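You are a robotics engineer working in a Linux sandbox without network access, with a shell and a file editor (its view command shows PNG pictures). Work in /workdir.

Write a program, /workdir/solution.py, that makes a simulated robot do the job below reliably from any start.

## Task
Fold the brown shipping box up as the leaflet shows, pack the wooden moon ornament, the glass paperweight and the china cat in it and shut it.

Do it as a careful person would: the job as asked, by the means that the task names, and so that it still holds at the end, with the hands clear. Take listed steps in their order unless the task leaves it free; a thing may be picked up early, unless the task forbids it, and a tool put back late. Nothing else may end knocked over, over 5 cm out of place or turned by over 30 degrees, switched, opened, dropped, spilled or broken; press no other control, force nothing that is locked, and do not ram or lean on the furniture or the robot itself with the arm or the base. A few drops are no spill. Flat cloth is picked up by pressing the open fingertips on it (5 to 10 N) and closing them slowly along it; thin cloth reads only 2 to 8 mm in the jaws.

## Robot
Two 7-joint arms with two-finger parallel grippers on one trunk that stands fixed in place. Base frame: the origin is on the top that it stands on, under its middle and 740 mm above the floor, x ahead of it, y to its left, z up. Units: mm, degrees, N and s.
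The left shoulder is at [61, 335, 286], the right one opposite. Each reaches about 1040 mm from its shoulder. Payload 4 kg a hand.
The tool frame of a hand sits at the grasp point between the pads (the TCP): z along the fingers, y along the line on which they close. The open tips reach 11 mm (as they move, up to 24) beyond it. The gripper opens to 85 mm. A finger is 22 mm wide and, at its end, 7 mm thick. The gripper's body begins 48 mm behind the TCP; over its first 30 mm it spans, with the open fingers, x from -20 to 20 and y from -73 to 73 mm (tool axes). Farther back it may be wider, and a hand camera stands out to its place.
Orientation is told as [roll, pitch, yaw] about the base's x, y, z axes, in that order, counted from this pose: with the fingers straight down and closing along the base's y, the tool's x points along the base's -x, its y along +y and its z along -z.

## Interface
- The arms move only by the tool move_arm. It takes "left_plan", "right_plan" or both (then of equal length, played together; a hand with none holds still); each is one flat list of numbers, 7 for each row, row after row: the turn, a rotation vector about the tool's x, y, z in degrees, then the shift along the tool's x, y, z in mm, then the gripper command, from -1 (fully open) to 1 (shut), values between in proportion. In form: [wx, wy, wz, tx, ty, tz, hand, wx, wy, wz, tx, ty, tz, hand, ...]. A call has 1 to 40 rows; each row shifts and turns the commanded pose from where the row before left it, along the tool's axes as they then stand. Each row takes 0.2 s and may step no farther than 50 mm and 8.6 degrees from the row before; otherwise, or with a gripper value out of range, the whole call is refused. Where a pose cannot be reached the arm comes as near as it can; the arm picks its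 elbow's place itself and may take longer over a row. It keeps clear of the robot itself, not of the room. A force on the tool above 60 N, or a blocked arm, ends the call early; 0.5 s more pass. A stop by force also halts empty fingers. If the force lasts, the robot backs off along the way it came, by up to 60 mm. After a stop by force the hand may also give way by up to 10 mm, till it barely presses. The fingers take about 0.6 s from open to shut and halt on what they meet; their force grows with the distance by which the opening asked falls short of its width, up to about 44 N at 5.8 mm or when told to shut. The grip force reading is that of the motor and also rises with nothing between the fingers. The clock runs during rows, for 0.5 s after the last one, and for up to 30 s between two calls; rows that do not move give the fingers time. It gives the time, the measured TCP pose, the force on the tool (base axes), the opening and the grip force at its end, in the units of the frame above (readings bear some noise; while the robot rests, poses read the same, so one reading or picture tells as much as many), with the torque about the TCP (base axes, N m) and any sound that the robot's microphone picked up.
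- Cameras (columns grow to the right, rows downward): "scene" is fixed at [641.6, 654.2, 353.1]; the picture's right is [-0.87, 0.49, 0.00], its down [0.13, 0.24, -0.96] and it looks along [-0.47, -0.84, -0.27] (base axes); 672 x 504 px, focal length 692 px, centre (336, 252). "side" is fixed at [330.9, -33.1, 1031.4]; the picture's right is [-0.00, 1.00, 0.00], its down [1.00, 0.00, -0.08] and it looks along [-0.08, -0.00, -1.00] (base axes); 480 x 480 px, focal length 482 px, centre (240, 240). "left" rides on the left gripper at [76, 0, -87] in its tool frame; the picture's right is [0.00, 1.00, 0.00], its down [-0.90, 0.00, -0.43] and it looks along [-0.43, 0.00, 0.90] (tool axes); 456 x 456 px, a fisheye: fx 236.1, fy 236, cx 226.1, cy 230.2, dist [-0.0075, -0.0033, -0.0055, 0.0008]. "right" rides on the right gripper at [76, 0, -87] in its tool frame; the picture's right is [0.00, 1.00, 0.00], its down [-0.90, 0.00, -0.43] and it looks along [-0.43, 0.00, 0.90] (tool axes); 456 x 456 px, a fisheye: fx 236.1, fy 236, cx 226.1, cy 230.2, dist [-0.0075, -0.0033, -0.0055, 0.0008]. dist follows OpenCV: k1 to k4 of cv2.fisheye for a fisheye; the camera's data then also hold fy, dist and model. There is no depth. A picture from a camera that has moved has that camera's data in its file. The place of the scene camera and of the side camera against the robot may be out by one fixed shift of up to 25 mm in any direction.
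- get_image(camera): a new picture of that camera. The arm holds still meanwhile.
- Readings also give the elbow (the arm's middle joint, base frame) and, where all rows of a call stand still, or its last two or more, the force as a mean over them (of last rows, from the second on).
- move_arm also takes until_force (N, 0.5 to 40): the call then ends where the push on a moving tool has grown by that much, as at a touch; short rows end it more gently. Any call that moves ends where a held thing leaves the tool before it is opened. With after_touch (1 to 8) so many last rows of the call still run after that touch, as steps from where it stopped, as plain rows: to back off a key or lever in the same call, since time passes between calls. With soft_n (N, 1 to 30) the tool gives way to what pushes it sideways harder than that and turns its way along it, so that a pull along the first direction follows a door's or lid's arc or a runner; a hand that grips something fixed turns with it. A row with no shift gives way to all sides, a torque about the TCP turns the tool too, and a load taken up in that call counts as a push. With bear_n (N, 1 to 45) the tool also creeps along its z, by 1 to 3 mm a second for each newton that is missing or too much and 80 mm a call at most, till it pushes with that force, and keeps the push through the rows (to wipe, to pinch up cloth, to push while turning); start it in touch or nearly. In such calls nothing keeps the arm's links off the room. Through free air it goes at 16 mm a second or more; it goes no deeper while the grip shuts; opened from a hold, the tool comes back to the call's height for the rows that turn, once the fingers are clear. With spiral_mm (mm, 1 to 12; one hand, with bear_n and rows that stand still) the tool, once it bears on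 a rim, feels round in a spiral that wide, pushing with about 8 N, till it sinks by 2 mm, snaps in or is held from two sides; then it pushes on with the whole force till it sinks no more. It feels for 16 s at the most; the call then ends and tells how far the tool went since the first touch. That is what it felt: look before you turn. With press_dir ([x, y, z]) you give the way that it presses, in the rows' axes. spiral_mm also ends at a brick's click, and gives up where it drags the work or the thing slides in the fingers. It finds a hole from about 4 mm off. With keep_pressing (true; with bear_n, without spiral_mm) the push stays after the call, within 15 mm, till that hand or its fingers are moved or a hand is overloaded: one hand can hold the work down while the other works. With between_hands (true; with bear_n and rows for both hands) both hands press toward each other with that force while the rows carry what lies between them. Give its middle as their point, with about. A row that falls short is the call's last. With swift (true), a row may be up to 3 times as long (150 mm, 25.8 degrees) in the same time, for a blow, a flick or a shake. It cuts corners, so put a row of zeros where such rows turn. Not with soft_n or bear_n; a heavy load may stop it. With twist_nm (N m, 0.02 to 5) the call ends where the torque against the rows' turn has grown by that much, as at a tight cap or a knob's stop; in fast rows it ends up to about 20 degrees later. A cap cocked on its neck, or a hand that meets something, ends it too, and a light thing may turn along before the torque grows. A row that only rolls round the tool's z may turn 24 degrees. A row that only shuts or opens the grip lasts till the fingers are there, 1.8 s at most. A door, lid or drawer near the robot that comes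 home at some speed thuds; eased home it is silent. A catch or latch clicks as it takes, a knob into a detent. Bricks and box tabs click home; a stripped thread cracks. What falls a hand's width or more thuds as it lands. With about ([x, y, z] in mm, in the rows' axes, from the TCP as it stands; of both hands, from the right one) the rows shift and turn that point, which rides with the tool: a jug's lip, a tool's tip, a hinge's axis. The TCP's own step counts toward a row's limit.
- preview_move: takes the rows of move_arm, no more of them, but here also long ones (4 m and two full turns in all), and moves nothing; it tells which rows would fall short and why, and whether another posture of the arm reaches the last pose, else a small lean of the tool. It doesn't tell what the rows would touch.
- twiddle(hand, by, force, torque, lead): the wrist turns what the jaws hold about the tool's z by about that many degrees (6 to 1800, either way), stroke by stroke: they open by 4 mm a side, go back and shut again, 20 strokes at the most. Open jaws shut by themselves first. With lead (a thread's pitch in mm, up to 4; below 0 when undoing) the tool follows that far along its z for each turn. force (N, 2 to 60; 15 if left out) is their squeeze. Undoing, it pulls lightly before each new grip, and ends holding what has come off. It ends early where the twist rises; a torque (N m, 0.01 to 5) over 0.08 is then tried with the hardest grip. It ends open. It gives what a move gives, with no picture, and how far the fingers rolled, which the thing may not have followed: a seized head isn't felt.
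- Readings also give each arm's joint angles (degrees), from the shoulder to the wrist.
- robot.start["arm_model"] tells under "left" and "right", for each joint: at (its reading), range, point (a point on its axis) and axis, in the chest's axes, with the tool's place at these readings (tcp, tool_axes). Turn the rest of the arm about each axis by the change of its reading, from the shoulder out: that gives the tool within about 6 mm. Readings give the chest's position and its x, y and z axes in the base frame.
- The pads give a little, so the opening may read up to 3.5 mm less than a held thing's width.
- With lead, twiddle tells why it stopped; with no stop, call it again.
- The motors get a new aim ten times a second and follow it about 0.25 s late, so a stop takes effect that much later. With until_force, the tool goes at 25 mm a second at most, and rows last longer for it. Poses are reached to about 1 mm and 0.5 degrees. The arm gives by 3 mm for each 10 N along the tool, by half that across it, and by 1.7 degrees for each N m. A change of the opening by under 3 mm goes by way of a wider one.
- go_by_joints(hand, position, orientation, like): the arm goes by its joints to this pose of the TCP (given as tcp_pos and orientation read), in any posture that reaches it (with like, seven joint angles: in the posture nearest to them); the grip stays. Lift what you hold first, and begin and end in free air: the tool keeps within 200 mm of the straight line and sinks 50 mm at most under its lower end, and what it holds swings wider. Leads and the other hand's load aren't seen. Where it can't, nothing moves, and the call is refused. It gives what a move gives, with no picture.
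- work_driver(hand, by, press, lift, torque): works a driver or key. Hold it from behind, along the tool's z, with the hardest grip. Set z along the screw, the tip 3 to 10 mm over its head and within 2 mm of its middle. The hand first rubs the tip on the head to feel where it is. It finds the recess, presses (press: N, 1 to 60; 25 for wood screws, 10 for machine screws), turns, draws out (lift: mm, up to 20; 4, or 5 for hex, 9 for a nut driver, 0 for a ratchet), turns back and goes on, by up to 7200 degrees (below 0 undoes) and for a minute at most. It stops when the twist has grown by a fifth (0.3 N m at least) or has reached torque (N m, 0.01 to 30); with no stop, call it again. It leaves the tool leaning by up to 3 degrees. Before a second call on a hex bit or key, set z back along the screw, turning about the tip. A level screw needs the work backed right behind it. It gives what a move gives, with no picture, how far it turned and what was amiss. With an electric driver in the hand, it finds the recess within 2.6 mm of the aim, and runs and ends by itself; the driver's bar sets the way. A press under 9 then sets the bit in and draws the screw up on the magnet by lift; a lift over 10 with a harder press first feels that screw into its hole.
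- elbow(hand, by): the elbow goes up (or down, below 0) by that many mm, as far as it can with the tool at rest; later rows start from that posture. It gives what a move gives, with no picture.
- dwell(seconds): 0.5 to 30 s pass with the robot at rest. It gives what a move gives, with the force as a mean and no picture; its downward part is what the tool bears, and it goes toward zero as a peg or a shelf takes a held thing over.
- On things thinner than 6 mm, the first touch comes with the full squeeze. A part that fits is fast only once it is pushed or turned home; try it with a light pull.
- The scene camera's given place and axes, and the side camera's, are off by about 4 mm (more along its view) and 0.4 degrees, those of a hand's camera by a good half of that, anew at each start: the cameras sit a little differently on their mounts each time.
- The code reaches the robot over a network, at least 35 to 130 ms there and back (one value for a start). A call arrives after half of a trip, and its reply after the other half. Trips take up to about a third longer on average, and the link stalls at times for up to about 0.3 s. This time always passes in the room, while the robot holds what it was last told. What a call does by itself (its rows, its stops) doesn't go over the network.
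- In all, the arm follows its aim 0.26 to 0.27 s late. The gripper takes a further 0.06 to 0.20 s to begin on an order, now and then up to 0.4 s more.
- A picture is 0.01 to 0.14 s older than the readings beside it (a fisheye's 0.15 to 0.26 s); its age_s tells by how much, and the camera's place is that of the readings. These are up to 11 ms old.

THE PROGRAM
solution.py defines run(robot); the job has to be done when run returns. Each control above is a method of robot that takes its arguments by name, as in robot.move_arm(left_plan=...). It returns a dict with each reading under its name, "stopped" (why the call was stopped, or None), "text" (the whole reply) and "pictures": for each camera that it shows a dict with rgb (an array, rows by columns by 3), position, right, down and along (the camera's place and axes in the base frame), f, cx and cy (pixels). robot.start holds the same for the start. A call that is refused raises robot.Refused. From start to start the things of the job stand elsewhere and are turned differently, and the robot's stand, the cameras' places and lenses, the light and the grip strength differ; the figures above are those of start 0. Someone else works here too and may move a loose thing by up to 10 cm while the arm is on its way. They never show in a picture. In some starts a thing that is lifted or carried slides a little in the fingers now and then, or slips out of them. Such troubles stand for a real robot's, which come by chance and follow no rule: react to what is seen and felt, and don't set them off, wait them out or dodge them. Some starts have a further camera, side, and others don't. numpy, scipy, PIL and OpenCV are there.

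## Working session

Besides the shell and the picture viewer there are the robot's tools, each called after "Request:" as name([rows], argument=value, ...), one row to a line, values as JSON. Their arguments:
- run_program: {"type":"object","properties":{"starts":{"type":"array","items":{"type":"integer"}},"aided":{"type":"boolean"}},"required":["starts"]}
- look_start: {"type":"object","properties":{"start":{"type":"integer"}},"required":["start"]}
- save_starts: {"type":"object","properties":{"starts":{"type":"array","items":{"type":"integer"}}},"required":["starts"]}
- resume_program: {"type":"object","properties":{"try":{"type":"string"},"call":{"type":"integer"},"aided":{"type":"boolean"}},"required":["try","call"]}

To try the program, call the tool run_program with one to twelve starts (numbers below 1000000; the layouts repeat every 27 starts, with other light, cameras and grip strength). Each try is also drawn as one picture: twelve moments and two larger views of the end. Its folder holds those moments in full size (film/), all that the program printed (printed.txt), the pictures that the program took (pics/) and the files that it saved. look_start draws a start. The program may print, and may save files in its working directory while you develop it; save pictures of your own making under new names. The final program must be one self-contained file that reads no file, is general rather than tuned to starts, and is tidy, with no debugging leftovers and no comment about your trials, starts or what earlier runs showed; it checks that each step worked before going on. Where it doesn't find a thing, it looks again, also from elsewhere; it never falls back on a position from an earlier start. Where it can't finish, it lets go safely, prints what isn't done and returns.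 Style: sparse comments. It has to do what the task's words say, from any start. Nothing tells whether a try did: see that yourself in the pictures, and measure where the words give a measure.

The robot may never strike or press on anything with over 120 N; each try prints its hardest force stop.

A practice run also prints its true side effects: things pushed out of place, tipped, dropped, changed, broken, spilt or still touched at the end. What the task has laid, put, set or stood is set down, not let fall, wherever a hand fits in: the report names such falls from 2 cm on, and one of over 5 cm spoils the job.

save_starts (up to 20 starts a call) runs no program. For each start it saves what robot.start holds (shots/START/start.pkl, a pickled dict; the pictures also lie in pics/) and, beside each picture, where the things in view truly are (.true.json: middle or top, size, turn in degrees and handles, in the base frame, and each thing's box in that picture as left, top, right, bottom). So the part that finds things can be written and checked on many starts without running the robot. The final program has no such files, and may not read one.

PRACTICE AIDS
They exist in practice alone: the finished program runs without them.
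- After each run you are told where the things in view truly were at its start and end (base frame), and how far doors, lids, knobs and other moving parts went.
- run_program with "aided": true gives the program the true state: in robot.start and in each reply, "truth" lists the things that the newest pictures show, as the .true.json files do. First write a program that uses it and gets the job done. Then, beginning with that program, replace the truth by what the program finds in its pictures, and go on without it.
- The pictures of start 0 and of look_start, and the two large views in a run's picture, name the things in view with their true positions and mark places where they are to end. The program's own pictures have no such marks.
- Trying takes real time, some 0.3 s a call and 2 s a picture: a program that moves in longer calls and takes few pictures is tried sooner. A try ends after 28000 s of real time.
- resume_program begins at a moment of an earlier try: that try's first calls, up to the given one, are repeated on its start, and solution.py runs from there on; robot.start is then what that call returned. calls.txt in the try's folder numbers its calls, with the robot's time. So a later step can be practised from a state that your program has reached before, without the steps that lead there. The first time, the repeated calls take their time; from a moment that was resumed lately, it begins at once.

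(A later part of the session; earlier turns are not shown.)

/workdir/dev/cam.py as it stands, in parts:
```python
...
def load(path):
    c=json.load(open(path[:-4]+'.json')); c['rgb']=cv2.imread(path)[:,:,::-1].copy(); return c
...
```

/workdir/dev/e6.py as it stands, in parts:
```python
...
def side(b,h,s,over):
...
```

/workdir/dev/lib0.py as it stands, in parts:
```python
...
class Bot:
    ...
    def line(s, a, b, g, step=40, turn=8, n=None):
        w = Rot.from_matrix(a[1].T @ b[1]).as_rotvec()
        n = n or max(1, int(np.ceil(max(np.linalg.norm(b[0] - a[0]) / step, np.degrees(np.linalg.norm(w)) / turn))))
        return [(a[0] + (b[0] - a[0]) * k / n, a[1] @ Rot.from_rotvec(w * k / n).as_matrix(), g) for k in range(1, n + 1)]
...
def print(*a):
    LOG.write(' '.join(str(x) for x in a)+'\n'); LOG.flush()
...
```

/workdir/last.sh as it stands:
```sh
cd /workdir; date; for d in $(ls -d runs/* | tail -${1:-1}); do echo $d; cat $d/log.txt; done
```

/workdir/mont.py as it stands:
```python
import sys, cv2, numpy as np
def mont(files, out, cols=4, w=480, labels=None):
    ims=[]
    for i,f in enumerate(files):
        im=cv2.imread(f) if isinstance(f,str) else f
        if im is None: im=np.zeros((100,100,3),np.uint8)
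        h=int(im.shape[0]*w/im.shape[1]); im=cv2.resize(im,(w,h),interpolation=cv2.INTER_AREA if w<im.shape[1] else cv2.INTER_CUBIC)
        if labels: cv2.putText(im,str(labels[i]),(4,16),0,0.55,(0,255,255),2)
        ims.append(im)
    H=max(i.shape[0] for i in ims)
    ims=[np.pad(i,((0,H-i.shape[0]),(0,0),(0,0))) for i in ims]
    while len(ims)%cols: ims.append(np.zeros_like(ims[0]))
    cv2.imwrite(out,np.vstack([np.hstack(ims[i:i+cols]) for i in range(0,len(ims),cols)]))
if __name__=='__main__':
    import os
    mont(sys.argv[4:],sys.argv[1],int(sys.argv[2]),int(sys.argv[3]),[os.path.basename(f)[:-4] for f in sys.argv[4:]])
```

View /workdir/m1.png

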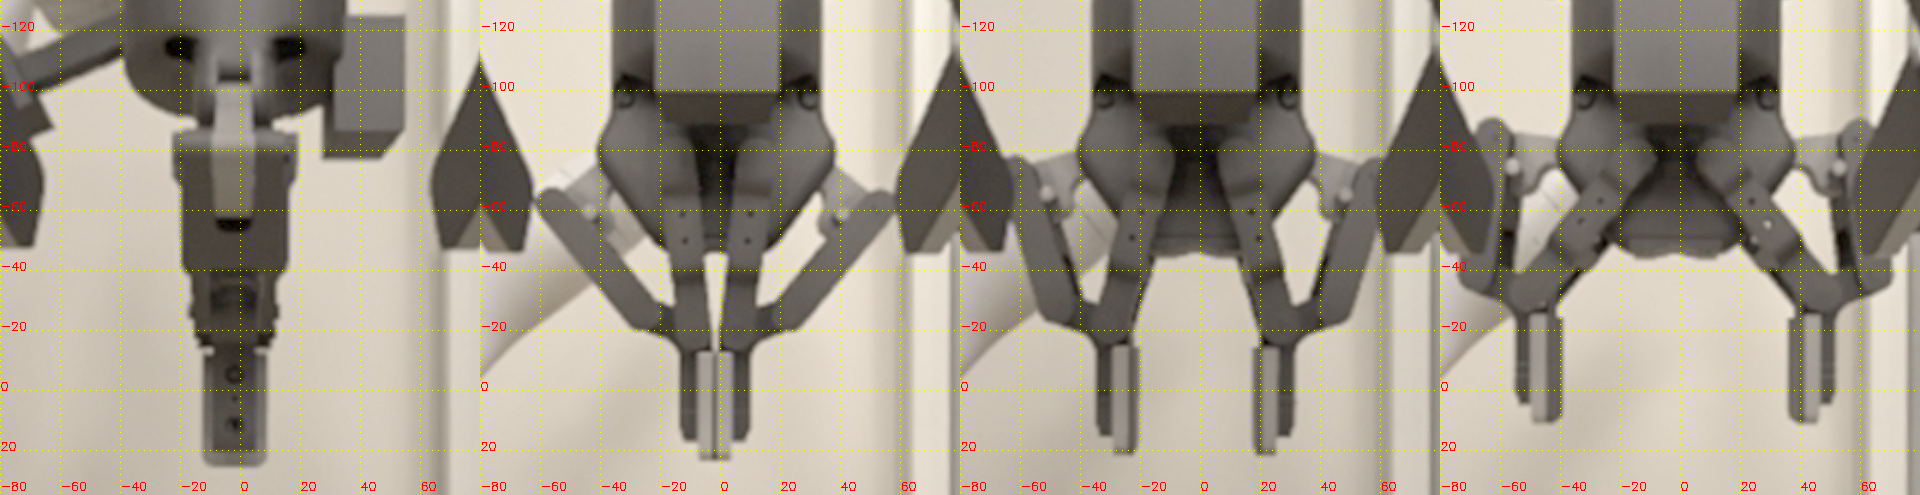

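Request:
run_program(starts=[17], aided=true)

```text
start 17: the program crashed; ended at 40 s after 21 calls; force stops 1, the hardest at 60 N; side effects: order box is still touched; order box right side is still touched; picture: runs/017_start17/film.png
truly, at the start (base frame, mm): brown shipping box middle [184.0, 147.0, 2.0], turned -10.0 degrees; wooden moon ornament middle [158.0, 597.0, 14.0], turned -8.0 degrees; brown shipping box inside top [184.0, 149.0, 3.0], turned -10.0 degrees; glass paperweight middle [352.0, 532.0, 16.0], turned -74.0 degrees; china cat middle [261.0, 494.0, 14.0], turned 14.0 degrees; brown shipping box right front ear middle [286.0, 26.0, 2.0], turned to -0.0 degrees (shut 90.0, open 0.0); brown shipping box right side middle [304.0, 127.0, 2.0], turned to 0.0 degrees (shut 90.0, open 0.0); brown shipping box front wall middle [167.0, 50.0, 2.0], turned to -0.0 degrees (shut 90.0, open 0.0); brown shipping box wall top middle [163.0, 24.0, 2.0], turned to -0.0 degrees (shut 90.0, open 0.0); brown shipping box inner wall middle [158.0, -1.0, 2.0], turned to 0.0 degrees (shut 90.0, open 0.0); brown shipping box right back ear middle [321.0, 224.0, 2.0], turned to 0.0 degrees (shut 90.0, open 0.0); brown shipping box lid flap middle [232.0, 426.0, 2.0], turned to 0.0 degrees (shut 90.0, open 0.0); brown shipping box right lid wing middle [328.0, 322.0, 2.0], turned to 0.0 degrees (shut 90.0, open 0.0); brown shipping box back wall middle [201.0, 245.0, 2.0], turned to -0.0 degrees (shut 90.0, open 0.0); model tree middle [235.0, 770.0, 22.0], turned 90.0 degrees; brown shipping box lid middle [217.0, 338.0, 2.0], turned to 0.0 degrees (shut 90.0, open 0.0)
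truly, at the end (base frame, mm): brown shipping box middle [213.0, 39.0, 2.0], turned -10.0 degrees; wooden moon ornament middle [158.0, 597.0, 14.0], turned -8.0 degrees; brown shipping box inside top [213.0, 40.0, 3.0], turned -10.0 degrees; glass paperweight middle [352.0, 532.0, 16.0], turned -74.0 degrees; china cat middle [261.0, 494.0, 14.0], turned 14.0 degrees; brown shipping box right side middle [333.0, 18.0, 2.0], turned to 0.0 degrees (shut 90.0, open 0.0); brown shipping box right back ear middle [350.0, 115.0, 2.0], turned to 0.6 degrees (shut 90.0, open 0.0); brown shipping box right front ear middle [315.0, -82.0, 2.0], turned to 0.2 degrees (shut 90.0, open 0.0); brown shipping box back wall middle [230.0, 137.0, 2.0], turned to 0.1 degrees (shut 90.0, open 0.0); brown shipping box front wall middle [196.0, -59.0, 2.0], turned to 0.2 degrees (shut 90.0, open 0.0); brown shipping box wall top middle [192.0, -85.0, 2.0], turned to 0.0 degrees (shut 90.0, open 0.0); brown shipping box inner wall middle [187.0, -110.0, 2.0], turned to -0.0 degrees (shut 90.0, open 0.0); brown shipping box right lid wing middle [357.0, 213.0, 2.0], turned to 0.1 degrees (shut 90.0, open 0.0); brown shipping box lid middle [246.0, 229.0, 2.0], turned to -0.1 degrees (shut 90.0, open 0.0); brown shipping box left side middle [93.0, 60.0, 2.0], turned to 0.3 degrees (shut 90.0, open 0.0); brown shipping box left lid wing middle [137.0, 251.0, 2.0], turned to 0.1 degrees (shut 90.0, open 0.0)
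truly, parts that move: brown shipping box right front ear turns from 90 (shut) to 0 (open) degrees: -0 at the start, -0 to 0.2 on the way, 0.2 at the end; brown shipping box right side turns from 90 (shut) to 0 (open) degrees: 0 at the start, -0.1 to 0.3 on the way, 0 at the end; brown shipping box front wall turns from 90 (shut) to 0 (open) degrees: -0 at the start, -0 to 0.2 on the way, 0.2 at the end; brown shipping box wall top turns from 90 (shut) to 0 (open) degrees: -0 at the start, -0 to -0 on the way, 0 at the end; brown shipping box inner wall turns from 90 (shut) to 0 (open) degrees: 0 at the start, 0 to 0 on the way, -0 at the end; brown shipping box right back ear turns from 90 (shut) to 0 (open) degrees: 0 at the start, 0 to 0.6 on the way, 0.6 at the end; brown shipping box lid flap turns from 90 (shut) to 0 (open) degrees: 0 at the start, 0 to 0 on the way, 0 at the end; brown shipping box right lid wing turns from 90 (shut) to 0 (open) degrees: 0 at the start, 0 to 0.1 on the way, 0.1 at the end
Traceback (most recent call last):
  File "solution.py", line 131, in run
    side(b,'right',1,(92,100,110,115,120))
    ~~~~^^^^^^^^^^^^^^^^^^^^^^^^^^^^^^^^^^
  File "solution.py", line 115, in side
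    mv([(146,0,4),arc(t0),arc(t0)]+[arc(k) for k in np.arange(t0+5,60,5)])
    ~~^^^^^^^^^^^^^^^^^^^^^^^^^^^^^^^^^^^^^^^^^^^^^^^^^^^^^^^^^^^^^^^^^^^^
  File "solution.py", line 103, in mv
    b.play({h:[(tip(W(p),R,off),R,1) for p in P+[P[-1]]*2]},**kw); q,Rm=b.pose(h)
    ~~~~~~^^^^^^^^^^^^^^^^^^^^^^^^^^^^^^^^^^^^^^^^^^^^^^^^^^^^^^^
  File "solution.py", line 50, in play
    r = s.take(s.r.move_arm(**a, **kw))
               ~~~~~~~~~~~~^^^^^^^^^^^
Refused: row 1 steps farther than a row can; nothing moved
```

```bash
/workdir/last.sh
```

```text
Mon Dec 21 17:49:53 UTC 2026
runs/017_start17
 box [184.0, 147.0, 2.0] -10.0 0 
 r t 13.9 [270.2   6.1  12.5] err [ 0.4  5.7 -1.4] 1.4 F [-2.4  3.9 13.4] gap 86.9
dragged box [255.0, 25.0, 2.0] -5.0 0 
STOP stopped in row 2 (right hand): the held thing left the tool; the commanded pose is now the measured one
RESYNC left 112.4 26.5 [-102.   -68.1  -34.8  120.5  -36.8  117.6 -175.4]
RESYNC left 238.3 26.1 [-102.   -68.1  -34.8  121.   -36.8  117.5 -175.4]
RESYNC left 285.9 0.5 [-101.3  -69.7  -35.1  122.5  -37.6  117.5 -175.3]
 [144.    0.    0.1] [104.2   0.2   0.1] [0.1 0.2 0. ]  [216.0, 32.0, 2.0]
 [130.7   0.   32.3] [14.4  0.5  5. ] [-0.1  0.2  0.2]  [188.0, 39.0, 2.0]
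released box [206.0, 39.0, 2.0] -10.0 0 
STOP stopped in row 2 (right hand): the force on the tool passed its limit at 60 N (the readings are from after the stop); the commanded pose is now the measured one
```

```bash
cd /workdir; ls; ls dev runs; cat dev/lib0.py; cat dev/e6.py; cat dev/cam.py
```

```text
dev
last.sh
m1.png
m2.png
mont.py
pics
runs
shots
solution.py
start0
dev:
cam.py
e1.py
e2.py
e3.py
e4.py
e5.py
e6.py
lib0.py

runs:
003_start16
004_start6
005_start2
005_start8
006_start26
007_start26
008_start26
009_start26
010_start26
011_start26
012_start26
013_start26
014_start26
015_start26
016_start26
017_start17
import numpy as np, cv2, time
from scipy.spatial.transform import Rotation as Rot, Slerp
np.set_printoptions(precision=1, suppress=True, linewidth=200)
R0 = np.diag([-1., 1., -1.])
def rpy(o): return Rot.from_euler('xyz', o, degrees=True).as_matrix() @ R0
def to_rpy(R): return Rot.from_matrix(R @ R0.T).as_euler('xyz', degrees=True)
def rv(axis, deg):
    a = np.array(axis, float); return Rot.from_rotvec(a / np.linalg.norm(a) * np.radians(deg)).as_matrix()
def unit(v):
    v = np.array(v, float); return v / np.linalg.norm(v)
def axes(z, y=None, x=None):
    z = unit(z)
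    if y is not None:
        y = np.array(y, float); y = unit(y - z * (y @ z)); return np.c_[np.cross(y, z), y, z]
    x = np.array(x, float); x = unit(x - z * (x @ z)); return np.c_[x, np.cross(z, x), z]
HANDS = ('left', 'right')
class Bot:
    def __init__(s, robot):
        s.r = robot; s.last = robot.start; s.truth = {}
        s.take(robot.start)
        s.cmd = {h: s.pose(h) for h in HANDS}
        s.g = {h: 1 - 2 * min(85, s.last[h + '_finger_gap']) / 85 for h in HANDS}
    def take(s, r):
        if 'left_tcp_pos' in r: s.last = r
        t = r.get('truth')
        if t:
            t = t['things'] if isinstance(t, dict) else t
            for x in t: s.truth[x['name']] = x
        return r
    def pose(s, h): return np.array(s.last[h + '_tcp_pos'], float), rpy(s.last[h + '_orientation'])
    def force(s, h): return np.array(s.last[h + '_contact_force'], float)
    def q(s, h): return np.array(s.last[h + '_joint angles'], float)
    def gap(s, h): return s.last[h + '_finger_gap']
    def pic(s, c): return s.take(s.r.get_image(camera=c))['pictures'][c]
    def rows(s, h, poses):
        p, R = s.cmd[h]; out = []
        for (p2, R2, g) in poses:
            out += list(np.degrees(Rot.from_matrix(R.T @ R2).as_rotvec())) + list(R.T @ (p2 - p)) + [g]
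            p, R = p2, R2
        return [float(x) for x in out]
    def line(s, a, b, g, step=40, turn=8, n=None):
        w = Rot.from_matrix(a[1].T @ b[1]).as_rotvec()
        n = n or max(1, int(np.ceil(max(np.linalg.norm(b[0] - a[0]) / step, np.degrees(np.linalg.norm(w)) / turn))))
        return [(a[0] + (b[0] - a[0]) * k / n, a[1] @ Rot.from_rotvec(w * k / n).as_matrix(), g) for k in range(1, n + 1)]
    def play(s, paths, **kw):
        n = max(len(p) for p in paths.values())
        paths = {h: p + [p[-1]] * (n - len(p)) for h, p in paths.items()}
        for i in range(0, n, 40):
            a = {h + '_plan': s.rows(h, p[i:i + 40]) for h, p in paths.items()}
            r = s.take(s.r.move_arm(**a, **kw))
            for h, p in paths.items():
                e = p[i:i + 40][-1]; s.cmd[h] = (e[0], e[1]); s.g[h] = e[2]
            if r['stopped']:
                if 'changed by as much' not in r['stopped']: print('STOP', r['stopped'][:170])
                for h in paths: s.cmd[h] = s.pose(h)
                break
            for h in paths:
                e = np.linalg.norm(s.pose(h)[0] - s.cmd[h][0]); a = np.degrees(Rot.from_matrix(s.pose(h)[1] @ s.cmd[h][1].T).magnitude())
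                if np.linalg.norm(s.force(h)) < 2.5 and 'bear_n' not in kw and (e > 2.5 or a > 1.2):
                    if e > 12 or a > 3: print('RESYNC', h, round(e, 1), round(a, 1), s.q(h))
                    s.cmd[h] = s.pose(h)
        return r
    def go(s, h, p, R=None, g=None, step=40, turn=8, **kw):
        R = s.cmd[h][1] if R is None else R
        return s.play({h: s.line(s.cmd[h], (np.array(p, float), R), s.g[h] if g is None else g, step, turn)}, **kw)
    def show(s, h, tag=''):
        p, R = s.pose(h); c, C = s.cmd[h]
        print(tag, h[0], 't', s.last['time_s'], p, 'err', p - c, round(float(np.degrees(Rot.from_matrix(R @ C.T).magnitude())),1), 'F', s.force(h), 'gap', s.gap(h))
B = 'brown shipping box'
LOG=open('log.txt','a')
def print(*a):
    LOG.write(' '.join(str(x) for x in a)+'\n'); LOG.flush()
SHORT={'right side':'RS','left side':'LS','right front ear':'RFE','left front ear':'LFE','right back ear':'RBE','left back ear':'LBE','front wall':'FW','wall top':'WT','inner wall':'IW','back wall':'BW','lid':'LID','lid flap':'FL','right lid wing':'RW','left lid wing':'LW'}
def hinges(b):
    return ' '.join(f"{SHORT[n[19:]]}={t['now']:.1f}" for n, t in sorted(b.truth.items()) if n.startswith(B) and 'now' in t and abs(t['now'])>.5)
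def boxframe(b):
    t = b.truth[B]; return np.array(t['centre'][:2] + [0.]), rv([0, 0, 1], t['yaw'])
def tell(b, tag=''):
    t = b.truth[B]; print(tag, 'box', t['centre'], t['yaw'], t['tilt'], hinges(b))

def tip(p, R, off=(0, 0, 23.8)): return np.array(p, float) - R @ np.array(off, float)
def touch(b, h, d, dist, f=3, step=3):
    b.go(h, b.cmd[h][0] + unit(d) * dist, step=step, until_force=f); return b.cmd[h][0]

def hold(b, h, p, R, f=30, g=1, off=(0, 0, 23.8), up=90):
    b.go(h, tip(p + [0, 0, up], R, off), R, g=g); b.go(h, tip(p + [0, 0, 8], R, off))
    touch(b, h, [0, 0, -1], 15)
    b.play({h: [b.cmd[h] + (g,)] * 5}, bear_n=f, keep_pressing=True, press_dir=[float(x) for x in R.T @ [0, 0, -1.]])
def lift(b, h, dz=90):
    b.cmd[h] = b.pose(h); b.go(h, b.cmd[h][0] + [0, 0, dz]); b.cmd[h] = b.pose(h)
def ang(b, n): return b.truth[B + ' ' + n]['now']
def drag(b,h,goal,yaw,f=12):
    c,F=boxframe(b); R=F@rpy([0,0,0]); off=(0,0,10.5)
    hold(b,h,c+F@[0,30,3],R,f,-1,off,up=150)
    G=rv([0,0,1],yaw); p,Rc=b.cmd[h]
    P=b.line((p,Rc),(np.array(goal)+G@F.T@(p-c),G@F.T@Rc),-1,step=8,turn=2)
    b.play({h:P},bear_n=f); b.show(h); tell(b,'dragged'); lift(b,h,120)
def side(b,h,s,over):
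    c,F=boxframe(b); W=lambda p: c+F@np.array([s*p[0],p[1],p[2]],float)
    R=F@rpy([0,0,0 if s>0 else 180]); off=(11,0,23.8)
    nm='right side' if s>0 else 'left side'
    def mv(P,tag='',**kw):
        b.play({h:[(tip(W(p),R,off),R,1) for p in P+[P[-1]]*2]},**kw); q,Rm=b.pose(h)
        print(tag,np.array(P[-1]),F.T@(q+Rm@off-c),np.array(b.last.get(h+'_mean force',[0])),hinges(b),b.truth[B]['centre'])
    b.go(h,tip(W((150,0,100)),R,off),R,g=1); b.go(h,tip(W((149,0,5)),R,off)); touch(b,h,[0,0,-1],20)
    z0=(b.cmd[h][0]+R@off)[2]+.2
    pd=lambda th:[float(x) for x in R.T@F@[-s*np.cos(np.radians(th)),0,-np.sin(np.radians(th))]]
    mv([(146,0,z0),(144,0,z0)]+[(144,0,z0)]*3,bear_n=14,press_dir=pd(0),keep_pressing=True)
    arc=lambda th,r=45.5:(144-r+r*np.cos(np.radians(th)),0,z0+r*np.sin(np.radians(th)))
    mv([arc(k) for k in np.arange(3,45.1,3)],bear_n=14,press_dir=pd(20))
    b.cmd[h]=b.pose(h); b.go(h,b.cmd[h][0]+F@[s*32,0,-15],step=6); b.cmd[h]=b.pose(h); tell(b,'released')
    b.go(h,tip(W((150,0,4)),R,off),R,step=10)
    t0=ang(b,nm); z1=45.5*np.sin(np.radians(t0))-4
    arc=lambda th:(99+45.5*np.cos(np.radians(th))+1.5*np.sin(np.radians(th))-4,0,min(45.5*np.sin(np.radians(th))-z1,28))
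    mv([(146,0,4),arc(t0),arc(t0)]+[arc(k) for k in np.arange(t0+5,60,5)])
    mv([arc(k) for k in np.arange(60,91,5)])
    for o in over:
        x=99+(1.5/np.sin(np.radians(o))+26.5/np.tan(np.radians(o)))-2
        mv([(x+(102-x)*k/4,0,28) for k in (4,3,2,1,0)],o)
        mv([(x+8*k,0,28) for k in (1,2,3,4,5)],'rel')
    b.take(b.r.dwell(seconds=10)); tell(b)
    lift(b,h)
def run(robot):
    b=Bot(robot); tell(b)
    b.go('left',[330,450,330])
    drag(b,'right',[270,-30,0],0)
    b.go('right',[420,-100,200])
    c,F=boxframe(b)
    b.go('left',[210,100,250],rpy([0,0,90]))
    hold(b,'left',c+F@[-60,0,3],rpy([0,0,90]),35)
    side(b,'right',1,(92,100,110,115,120))
    b.pic('scene')
import json, numpy as np, cv2
def load(path):
    c=json.load(open(path[:-4]+'.json')); c['rgb']=cv2.imread(path)[:,:,::-1].copy(); return c
def project(c,P):
    P=np.asarray(P,float)-np.array(c['position'])
    x,y,z=P@np.array(c['right']),P@np.array(c['down']),P@np.array(c['along'])
    if c.get('model')=='fisheye':
        r=np.hypot(x,y)+1e-9; t=np.arctan2(r,z); k=c['dist']
        d=t*(1+k[0]*t**2+k[1]*t**4+k[2]*t**6+k[3]*t**8)/r
        return np.stack([c['cx']+c['f']*x*d,c['cy']+c['fy']*y*d],-1)
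    return np.stack([c['cx']+c['f']*x/z,c['cy']+c.get('fy',c['f'])*y/z],-1)
def plane(c,o,u,v,us,vs,res=1):
    U,V=np.meshgrid(np.arange(us[0],us[1],res),np.arange(vs[0],vs[1],res))
    P=np.array(o)+U[...,None]*np.array(u)+V[...,None]*np.array(v)
    m=project(c,P).astype(np.float32)
    return cv2.remap(c['rgb'],m[...,0],m[...,1],cv2.INTER_CUBIC)
```

View /workdir/start0/pics/000_scene.png

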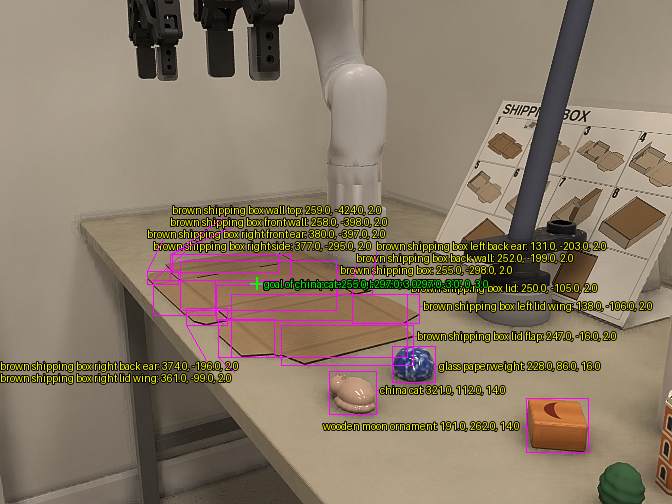

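View /workdir/start0/pics/000_side.png

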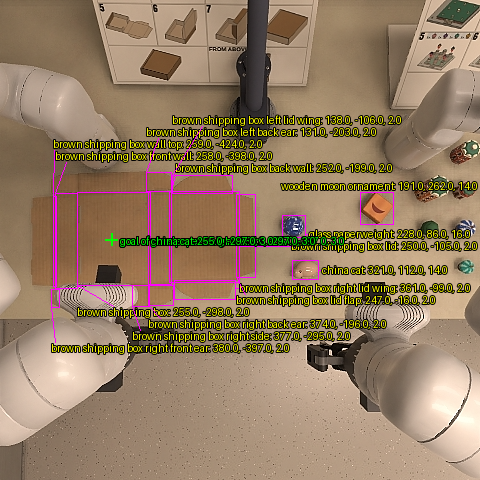

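```bash
cd /workdir; ls shots/0 shots/0/pics pics | head -40; python3 -c "
import pickle
s=pickle.load(open('shots/0/start.pkl','rb'))
print(s.keys())
print(s['arm_model'])
print(s['text'])
"; cat last.sh; ls runs/003_start16/pics runs/004_start6/pics runs/005_start8/pics
```

```text
pics:

shots/0:
pics
start.pkl

shots/0/pics:
000_left.json
000_left.png
000_left.true.json
000_right.json
000_right.png
000_right.true.json
000_scene.json
000_scene.png
000_scene.true.json
000_side.json
000_side.png
000_side.true.json
dict_keys(['stopped', 'text', 'time_s', 'left_tcp_pos', 'left_orientation', 'left_contact_force', 'left_ft_torque', 'left_finger_gap', 'left_gripper_force', 'left_joint angles', 'left_elbow', 'right_tcp_pos', 'right_orientation', 'right_contact_force', 'right_ft_torque', 'right_finger_gap', 'right_gripper_force', 'right_joint angles', 'right_elbow', 'chest position', 'chest axes', 'pictures', 'arm_model'])
{'left': {'at': [8.98, 17.63, -25.12, 81.31, 7.45, 82.69, 146.0], 'range': [[-175.0, 175.0], [-126.0, 126.0], [-175.0, 175.0], [2.0, 145.0], [-175.0, 175.0], [-117.0, 117.0], [-175.0, 175.0]], 'point': [[60.0, 330.0, -128.3], [60.8, 335.3, 0.0], [124.8, 331.7, 200.5], [184.3, 316.4, 401.9], [352.2, 195.5, 376.2], [439.2, 136.6, 362.7], [439.1, 136.4, 195.3]], 'axis': [[0.0, 0.0, -1.0], [0.156, 0.9878, 0.0], [0.2992, -0.0473, 0.953], [0.5409, 0.8312, -0.1286], [0.8222, -0.5548, -0.1271], [0.5593, 0.829, 0.0], [0.0001, -0.0001, -1.0]], 'slides': [False, False, False, False, False, False, False], 'tcp': [439.1, 136.4, 53.2], 'tool_axes': [[-1.0, 0.0002, -0.0001], [0.0002, 1.0, -0.0001], [0.0001, -0.0001, -1.0]]}, 'right': {'at': [-15.77, 15.99, -48.59, 89.44, 12.1, 79.98, 146.16], 'range': [[-175.0, 175.0], [-126.0, 126.0], [-175.0, 175.0], [2.0, 145.0], [-175.0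, 175.0], [-117.0, 117.0], [-175.0, 175.0]], 'point': [[60.0, -330.0, -128.3], [58.5, -335.2, 0.0], [112.6, -357.1, 202.3], [165.1, -367.5, 405.8], [332.4, -247.9, 371.1], [419.0, -189.7, 352.8], [419.0, -189.4, 185.4]], 'axis': [[0.0, 0.0, 1.0], [0.2717, 0.9624, 0.0], [-0.2652, 0.0749, -0.9613], [-0.5141, 0.8324, 0.2067], [-0.8183, -0.5483, 0.1728], [-0.5566, 0.8308, 0.0003], [-0.0009, -0.001, 1.0]], 'slides': [False, False, False, False, False, False, False], 'tcp': [419.2, -189.3, 43.3], 'tool_axes': [[-1.0, 0.0004, -0.0009], [0.0004, 1.0, 0.001], [0.0009, 0.001, -1.0]]}}
time_s: 0.0
left_tcp_pos: [439.2, 136.4, 339.0]
left_orientation: [0.0, 0.0, 0.0]
left_contact_force: [-1.4, 0.4, 0.1]
left_ft_torque: [-0.02, 0.02, -0.01]
left_finger_gap: 85.3
left_gripper_force: 0.0
left_joint angles: [9.0, 17.6, -25.1, 81.3, 7.4, 82.7, 146.0]
left_elbow: [184.2, 315.5, 691.1]
right_tcp_pos: [419.3, -189.2, 329.1]
right_orientation: [0.1, -0.1, 0.0]
right_contact_force: [-0.5, -0.4, 0.4]
right_ft_torque: [0.0, -0.01, -0.01]
right_finger_gap: 85.3
right_gripper_force: 0.0
right_joint angles: [-15.8, 16.0, -48.6, 89.4, 12.1, 80.0, 146.2]
right_elbow: [168.1, -366.5, 692.7]
chest position: [-0.1, 0.1, 285.8]
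chest axes: [[1.0, -0.0002, 0.0], [0.0002, 1.0, 0.0], [0.0, 0.0, 1.0]]
cd /workdir; date; for d in $(ls -d runs/* | tail -${1:-1}); do echo $d; cat $d/log.txt; done
runs/003_start16/pics:
000_left.json
000_left.png
000_right.json
000_right.png
000_scene.json
000_scene.png
000_side.json
000_side.png

runs/004_start6/pics:
000_left.json
000_left.png
000_right.json
000_right.png
000_scene.json
000_scene.png
000_side.json
000_side.png
005_left.json
005_left.png
007_left.json
007_left.png
009_left.json
009_left.png
013_right.json
013_right.png
014_scene.json
014_scene.png
015_side.json
015_side.png

runs/005_start8/pics:
000_left.json
000_left.png
000_right.json
000_right.png
000_scene.json
000_scene.png
000_side.json
000_side.png
013_side.json
013_side.png
018_side.json
018_side.png
020_right.json
020_right.png
```

```bash
cd /workdir; python3 -c "
import json,glob
f=glob.glob('shots/0/**/*side.true.json',recursive=True)[0]
t=json.load(open(f))
t=t['things'] if isinstance(t,dict) else t
for x in t: print({k:v for k,v in x.items() if k!='box'})
"
```

```text
{'name': 'brown shipping box', 'centre': [255.0, -298.0, 2.0], 'size': [198.0, 153.0, 3.0], 'yaw': 2.0, 'tilt': 0, 'foot_top_z': [0.0, 3.0]}
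{'name': 'wooden moon ornament', 'centre': [191.0, 262.0, 14.0], 'size': [48.0, 48.0, 28.0], 'yaw': -39.0, 'tilt': 0, 'foot_top_z': [0.0, 28.0]}
{'name': 'brown shipping box inside', 'top': [255.0, -297.0, 3.0], 'size': [171.0, 116.0], 'yaw': 2.0}
{'name': 'glass paperweight', 'centre': [228.0, 86.0, 16.0], 'size': [48.0, 48.0, 31.0], 'yaw': -36.0, 'tilt': 0, 'foot_top_z': [0.0, 31.0]}
{'name': 'china cat', 'centre': [321.0, 112.0, 14.0], 'size': [55.0, 40.0, 27.0], 'yaw': 91.0, 'tilt': 0, 'foot_top_z': [0.0, 28.0]}
{'name': 'brown shipping box right back ear', 'centre': [374.0, -196.0, 2.0], 'handles': [[369.0, -177.0, 2.0]], 'moves': 'turns', 'axis': [1.0, 0.03, 0.0], 'pivot': [375.0, -222.0, 2.0], 'now': 0.0, 'shut_open': [90.0, 0.0]}
{'name': 'brown shipping box right lid wing', 'centre': [361.0, -99.0, 2.0], 'handles': [[373.0, -89.0, 2.0]], 'moves': 'turns', 'axis': [0.03, -1.0, 0.0], 'pivot': [344.0, -102.0, 2.0], 'now': 0.0, 'shut_open': [90.0, 0.0]}
{'name': 'brown shipping box right side', 'centre': [377.0, -295.0, 2.0], 'moves': 'turns', 'axis': [0.03, -1.0, 0.0], 'pivot': [354.0, -296.0, 2.0], 'now': 0.0, 'shut_open': [90.0, 0.0]}
{'name': 'brown shipping box back wall', 'centre': [252.0, -199.0, 2.0], 'moves': 'turns', 'axis': [1.0, 0.03, 0.0], 'pivot': [253.0, -222.0, 2.0], 'now': -0.0, 'shut_open': [90.0, 0.0]}
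{'name': 'brown shipping box lid', 'centre': [250.0, -105.0, 2.0], 'moves': 'turns', 'axis': [1.0, 0.03, 0.0], 'pivot': [252.0, -177.0, 2.0], 'now': 0.0, 'shut_open': [90.0, 0.0]}
{'name': 'brown shipping box right front ear', 'centre': [380.0, -397.0, 2.0], 'handles': [[376.0, -419.0, 2.0]], 'moves': 'turns', 'axis': [-1.0, -0.03, 0.0], 'pivot': [380.0, -368.0, 2.0], 'now': -0.0, 'shut_open': [90.0, 0.0]}
{'name': 'brown shipping box lid flap', 'centre': [247.0, -16.0, 2.0], 'handles': [[247.0, -5.0, 2.0]], 'moves': 'turns', 'axis': [1.0, 0.03, 0.0], 'pivot': [248.0, -34.0, 2.0], 'now': 0.0, 'shut_open': [90.0, 0.0]}
{'name': 'brown shipping box front wall', 'centre': [258.0, -398.0, 2.0], 'moves': 'turns', 'axis': [-1.0, -0.03, 0.0], 'pivot': [258.0, -375.0, 2.0], 'now': -0.0, 'shut_open': [90.0, 0.0]}
{'name': 'brown shipping box wall top', 'centre': [259.0, -424.0, 2.0], 'moves': 'turns', 'axis': [-1.0, -0.03, 0.0], 'pivot': [259.0, -420.0, 2.0], 'now': -0.0, 'shut_open': [90.0, 0.0]}
{'name': 'brown shipping box left back ear', 'centre': [131.0, -203.0, 2.0], 'handles': [[140.0, -184.0, 2.0]], 'moves': 'turns', 'axis': [1.0, 0.03, 0.0], 'pivot': [131.0, -229.0, 2.0], 'now': 0.0, 'shut_open': [90.0, 0.0]}
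{'name': 'brown shipping box left lid wing', 'centre': [138.0, -106.0, 2.0], 'handles': [[126.0, -96.0, 2.0]], 'moves': 'turns', 'axis': [-0.03, 1.0, 0.0], 'pivot': [155.0, -108.0, 2.0], 'now': 0.0, 'shut_open': [90.0, 0.0]}
```

```bash
cd /workdir; python3 mont.py m1.png 2 700 runs/004_start6/pics/005_left.png runs/004_start6/pics/007_left.png runs/004_start6/pics/009_left.png runs/005_start8/pics/020_right.png
```

```text
(no output)
```

View /workdir/m1.png

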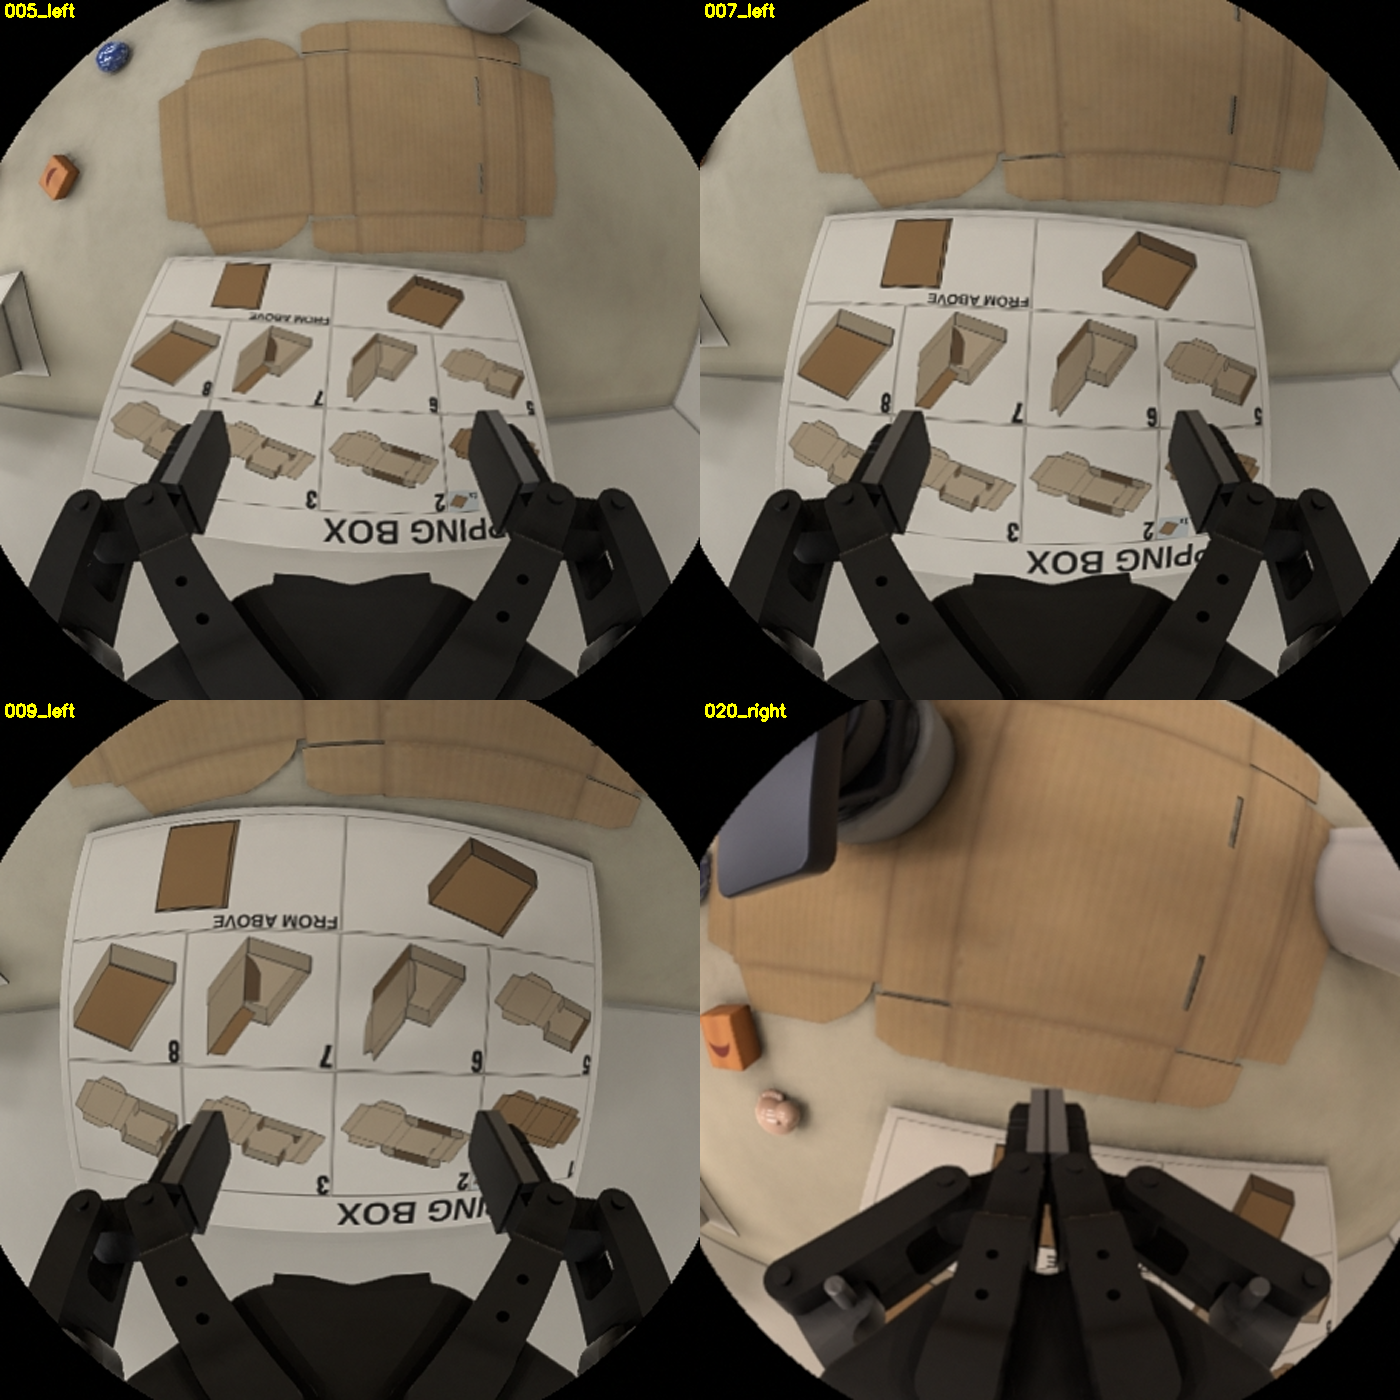

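```bash
cd /workdir; cat > dev/layouts.py <<'EOF'
import json,glob,numpy as np
EDGE={0:410,1:390,2:270,4:340,9:390,11:275,13:370,14:425,17:420,21:380,25:305,26:368}
FOOT={3:((310,190),(400,-215)),5:((380,-65),(330,-480)),6:((420,370),(390,-35)),7:((310,50),(290,-370)),8:((315,370),(240,-45)),10:((260,50),(350,-360)),12:((320,-80),(285,-490)),15:((440,270),(385,-160)),16:((410,210),(425,-220)),18:((390,30),(345,-390)),19:((315,10),(285,-410)),20:((320,290),(385,-130)),22:((390,300),(425,-130)),23:((275,370),(280,-50)),24:((310,20),(310,-400))}
def truth(s):
    T={}
    for f in glob.glob(f'/workdir/shots/{s}/pics/*.true.json'):
        t=json.load(open(f)); t=t['things'] if isinstance(t,dict) else t
        for x in t: T[x['name']]=x
    return T
HALF=[(0,-172),(96,-172),(96,-128),(100.5,-121.5),(102,-133),(131,-133),(143,-112),(144.5,-74),(144.5,74),(143,108),(132,126),(100,126),(95,129),(132,170),(132,246),(96,259),(90,266),(79,303),(0,303)]
OUT=np.array(HALF+[(-x,y) for x,y in HALF[::-1]],float)
if __name__=='__main__':
    import cv2,sys
    sys.path.insert(0,'/workdir'); from mont import mont
    ims=[]
    for s in range(27):
        T=truth(s); im=np.full((270,450,3),255,np.uint8)
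        b=T['brown shipping box']; m=1 if s in EDGE else -1
        P=lambda x,y:(int(225+m*y*.36),int(70+x*.36))
        a=np.radians(b['yaw']); R=np.array([[np.cos(a),-np.sin(a)],[np.sin(a),np.cos(a)]])
        W=lambda Q:np.array([P(*(R@q+b['centre'][:2])) for q in Q])
        cv2.fillPoly(im,[W(OUT)],(150,190,220)); cv2.polylines(im,[W(np.array([(-99,-76),(99,-76),(99,76),(-99,76)]))],True,(0,60,120))
        for c in ((60,330),(60,-330),(0,0)): cv2.circle(im,P(*c),17,(90,90,90),-1)
        for c in ((60,330),(60,-330)): cv2.circle(im,P(*c),int(245*.36),(200,200,200),1)
        if s in EDGE: cv2.line(im,P(EDGE[s],-600),P(EDGE[s],600),(0,0,0),1)
        else: cv2.line(im,P(*FOOT[s][0]),P(*FOOT[s][1]),(0,0,255),2)
        for n,t in T.items():
            if n.startswith('brown'): continue
            col={'wooden moon ornament':(0,120,255),'glass paperweight':(255,0,0),'china cat':(200,100,255)}.get(n,(0,160,0))
            if 'centre' in t: cv2.circle(im,P(*t['centre'][:2]),9,col,-1)
        cv2.putText(im,str(s),(5,20),0,.7,(0,0,0),2); cv2.rectangle(im,(0,0),(449,269),(0,0,0))
        ims.append(im)
    ims.append(ims[0]*0)
    cv2.imwrite('/workdir/m1.png',np.vstack([np.hstack(ims[i:i+4]) for i in range(0,28,4)]))
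EOF
python3 dev/layouts.py
```

```text
(no output)
```

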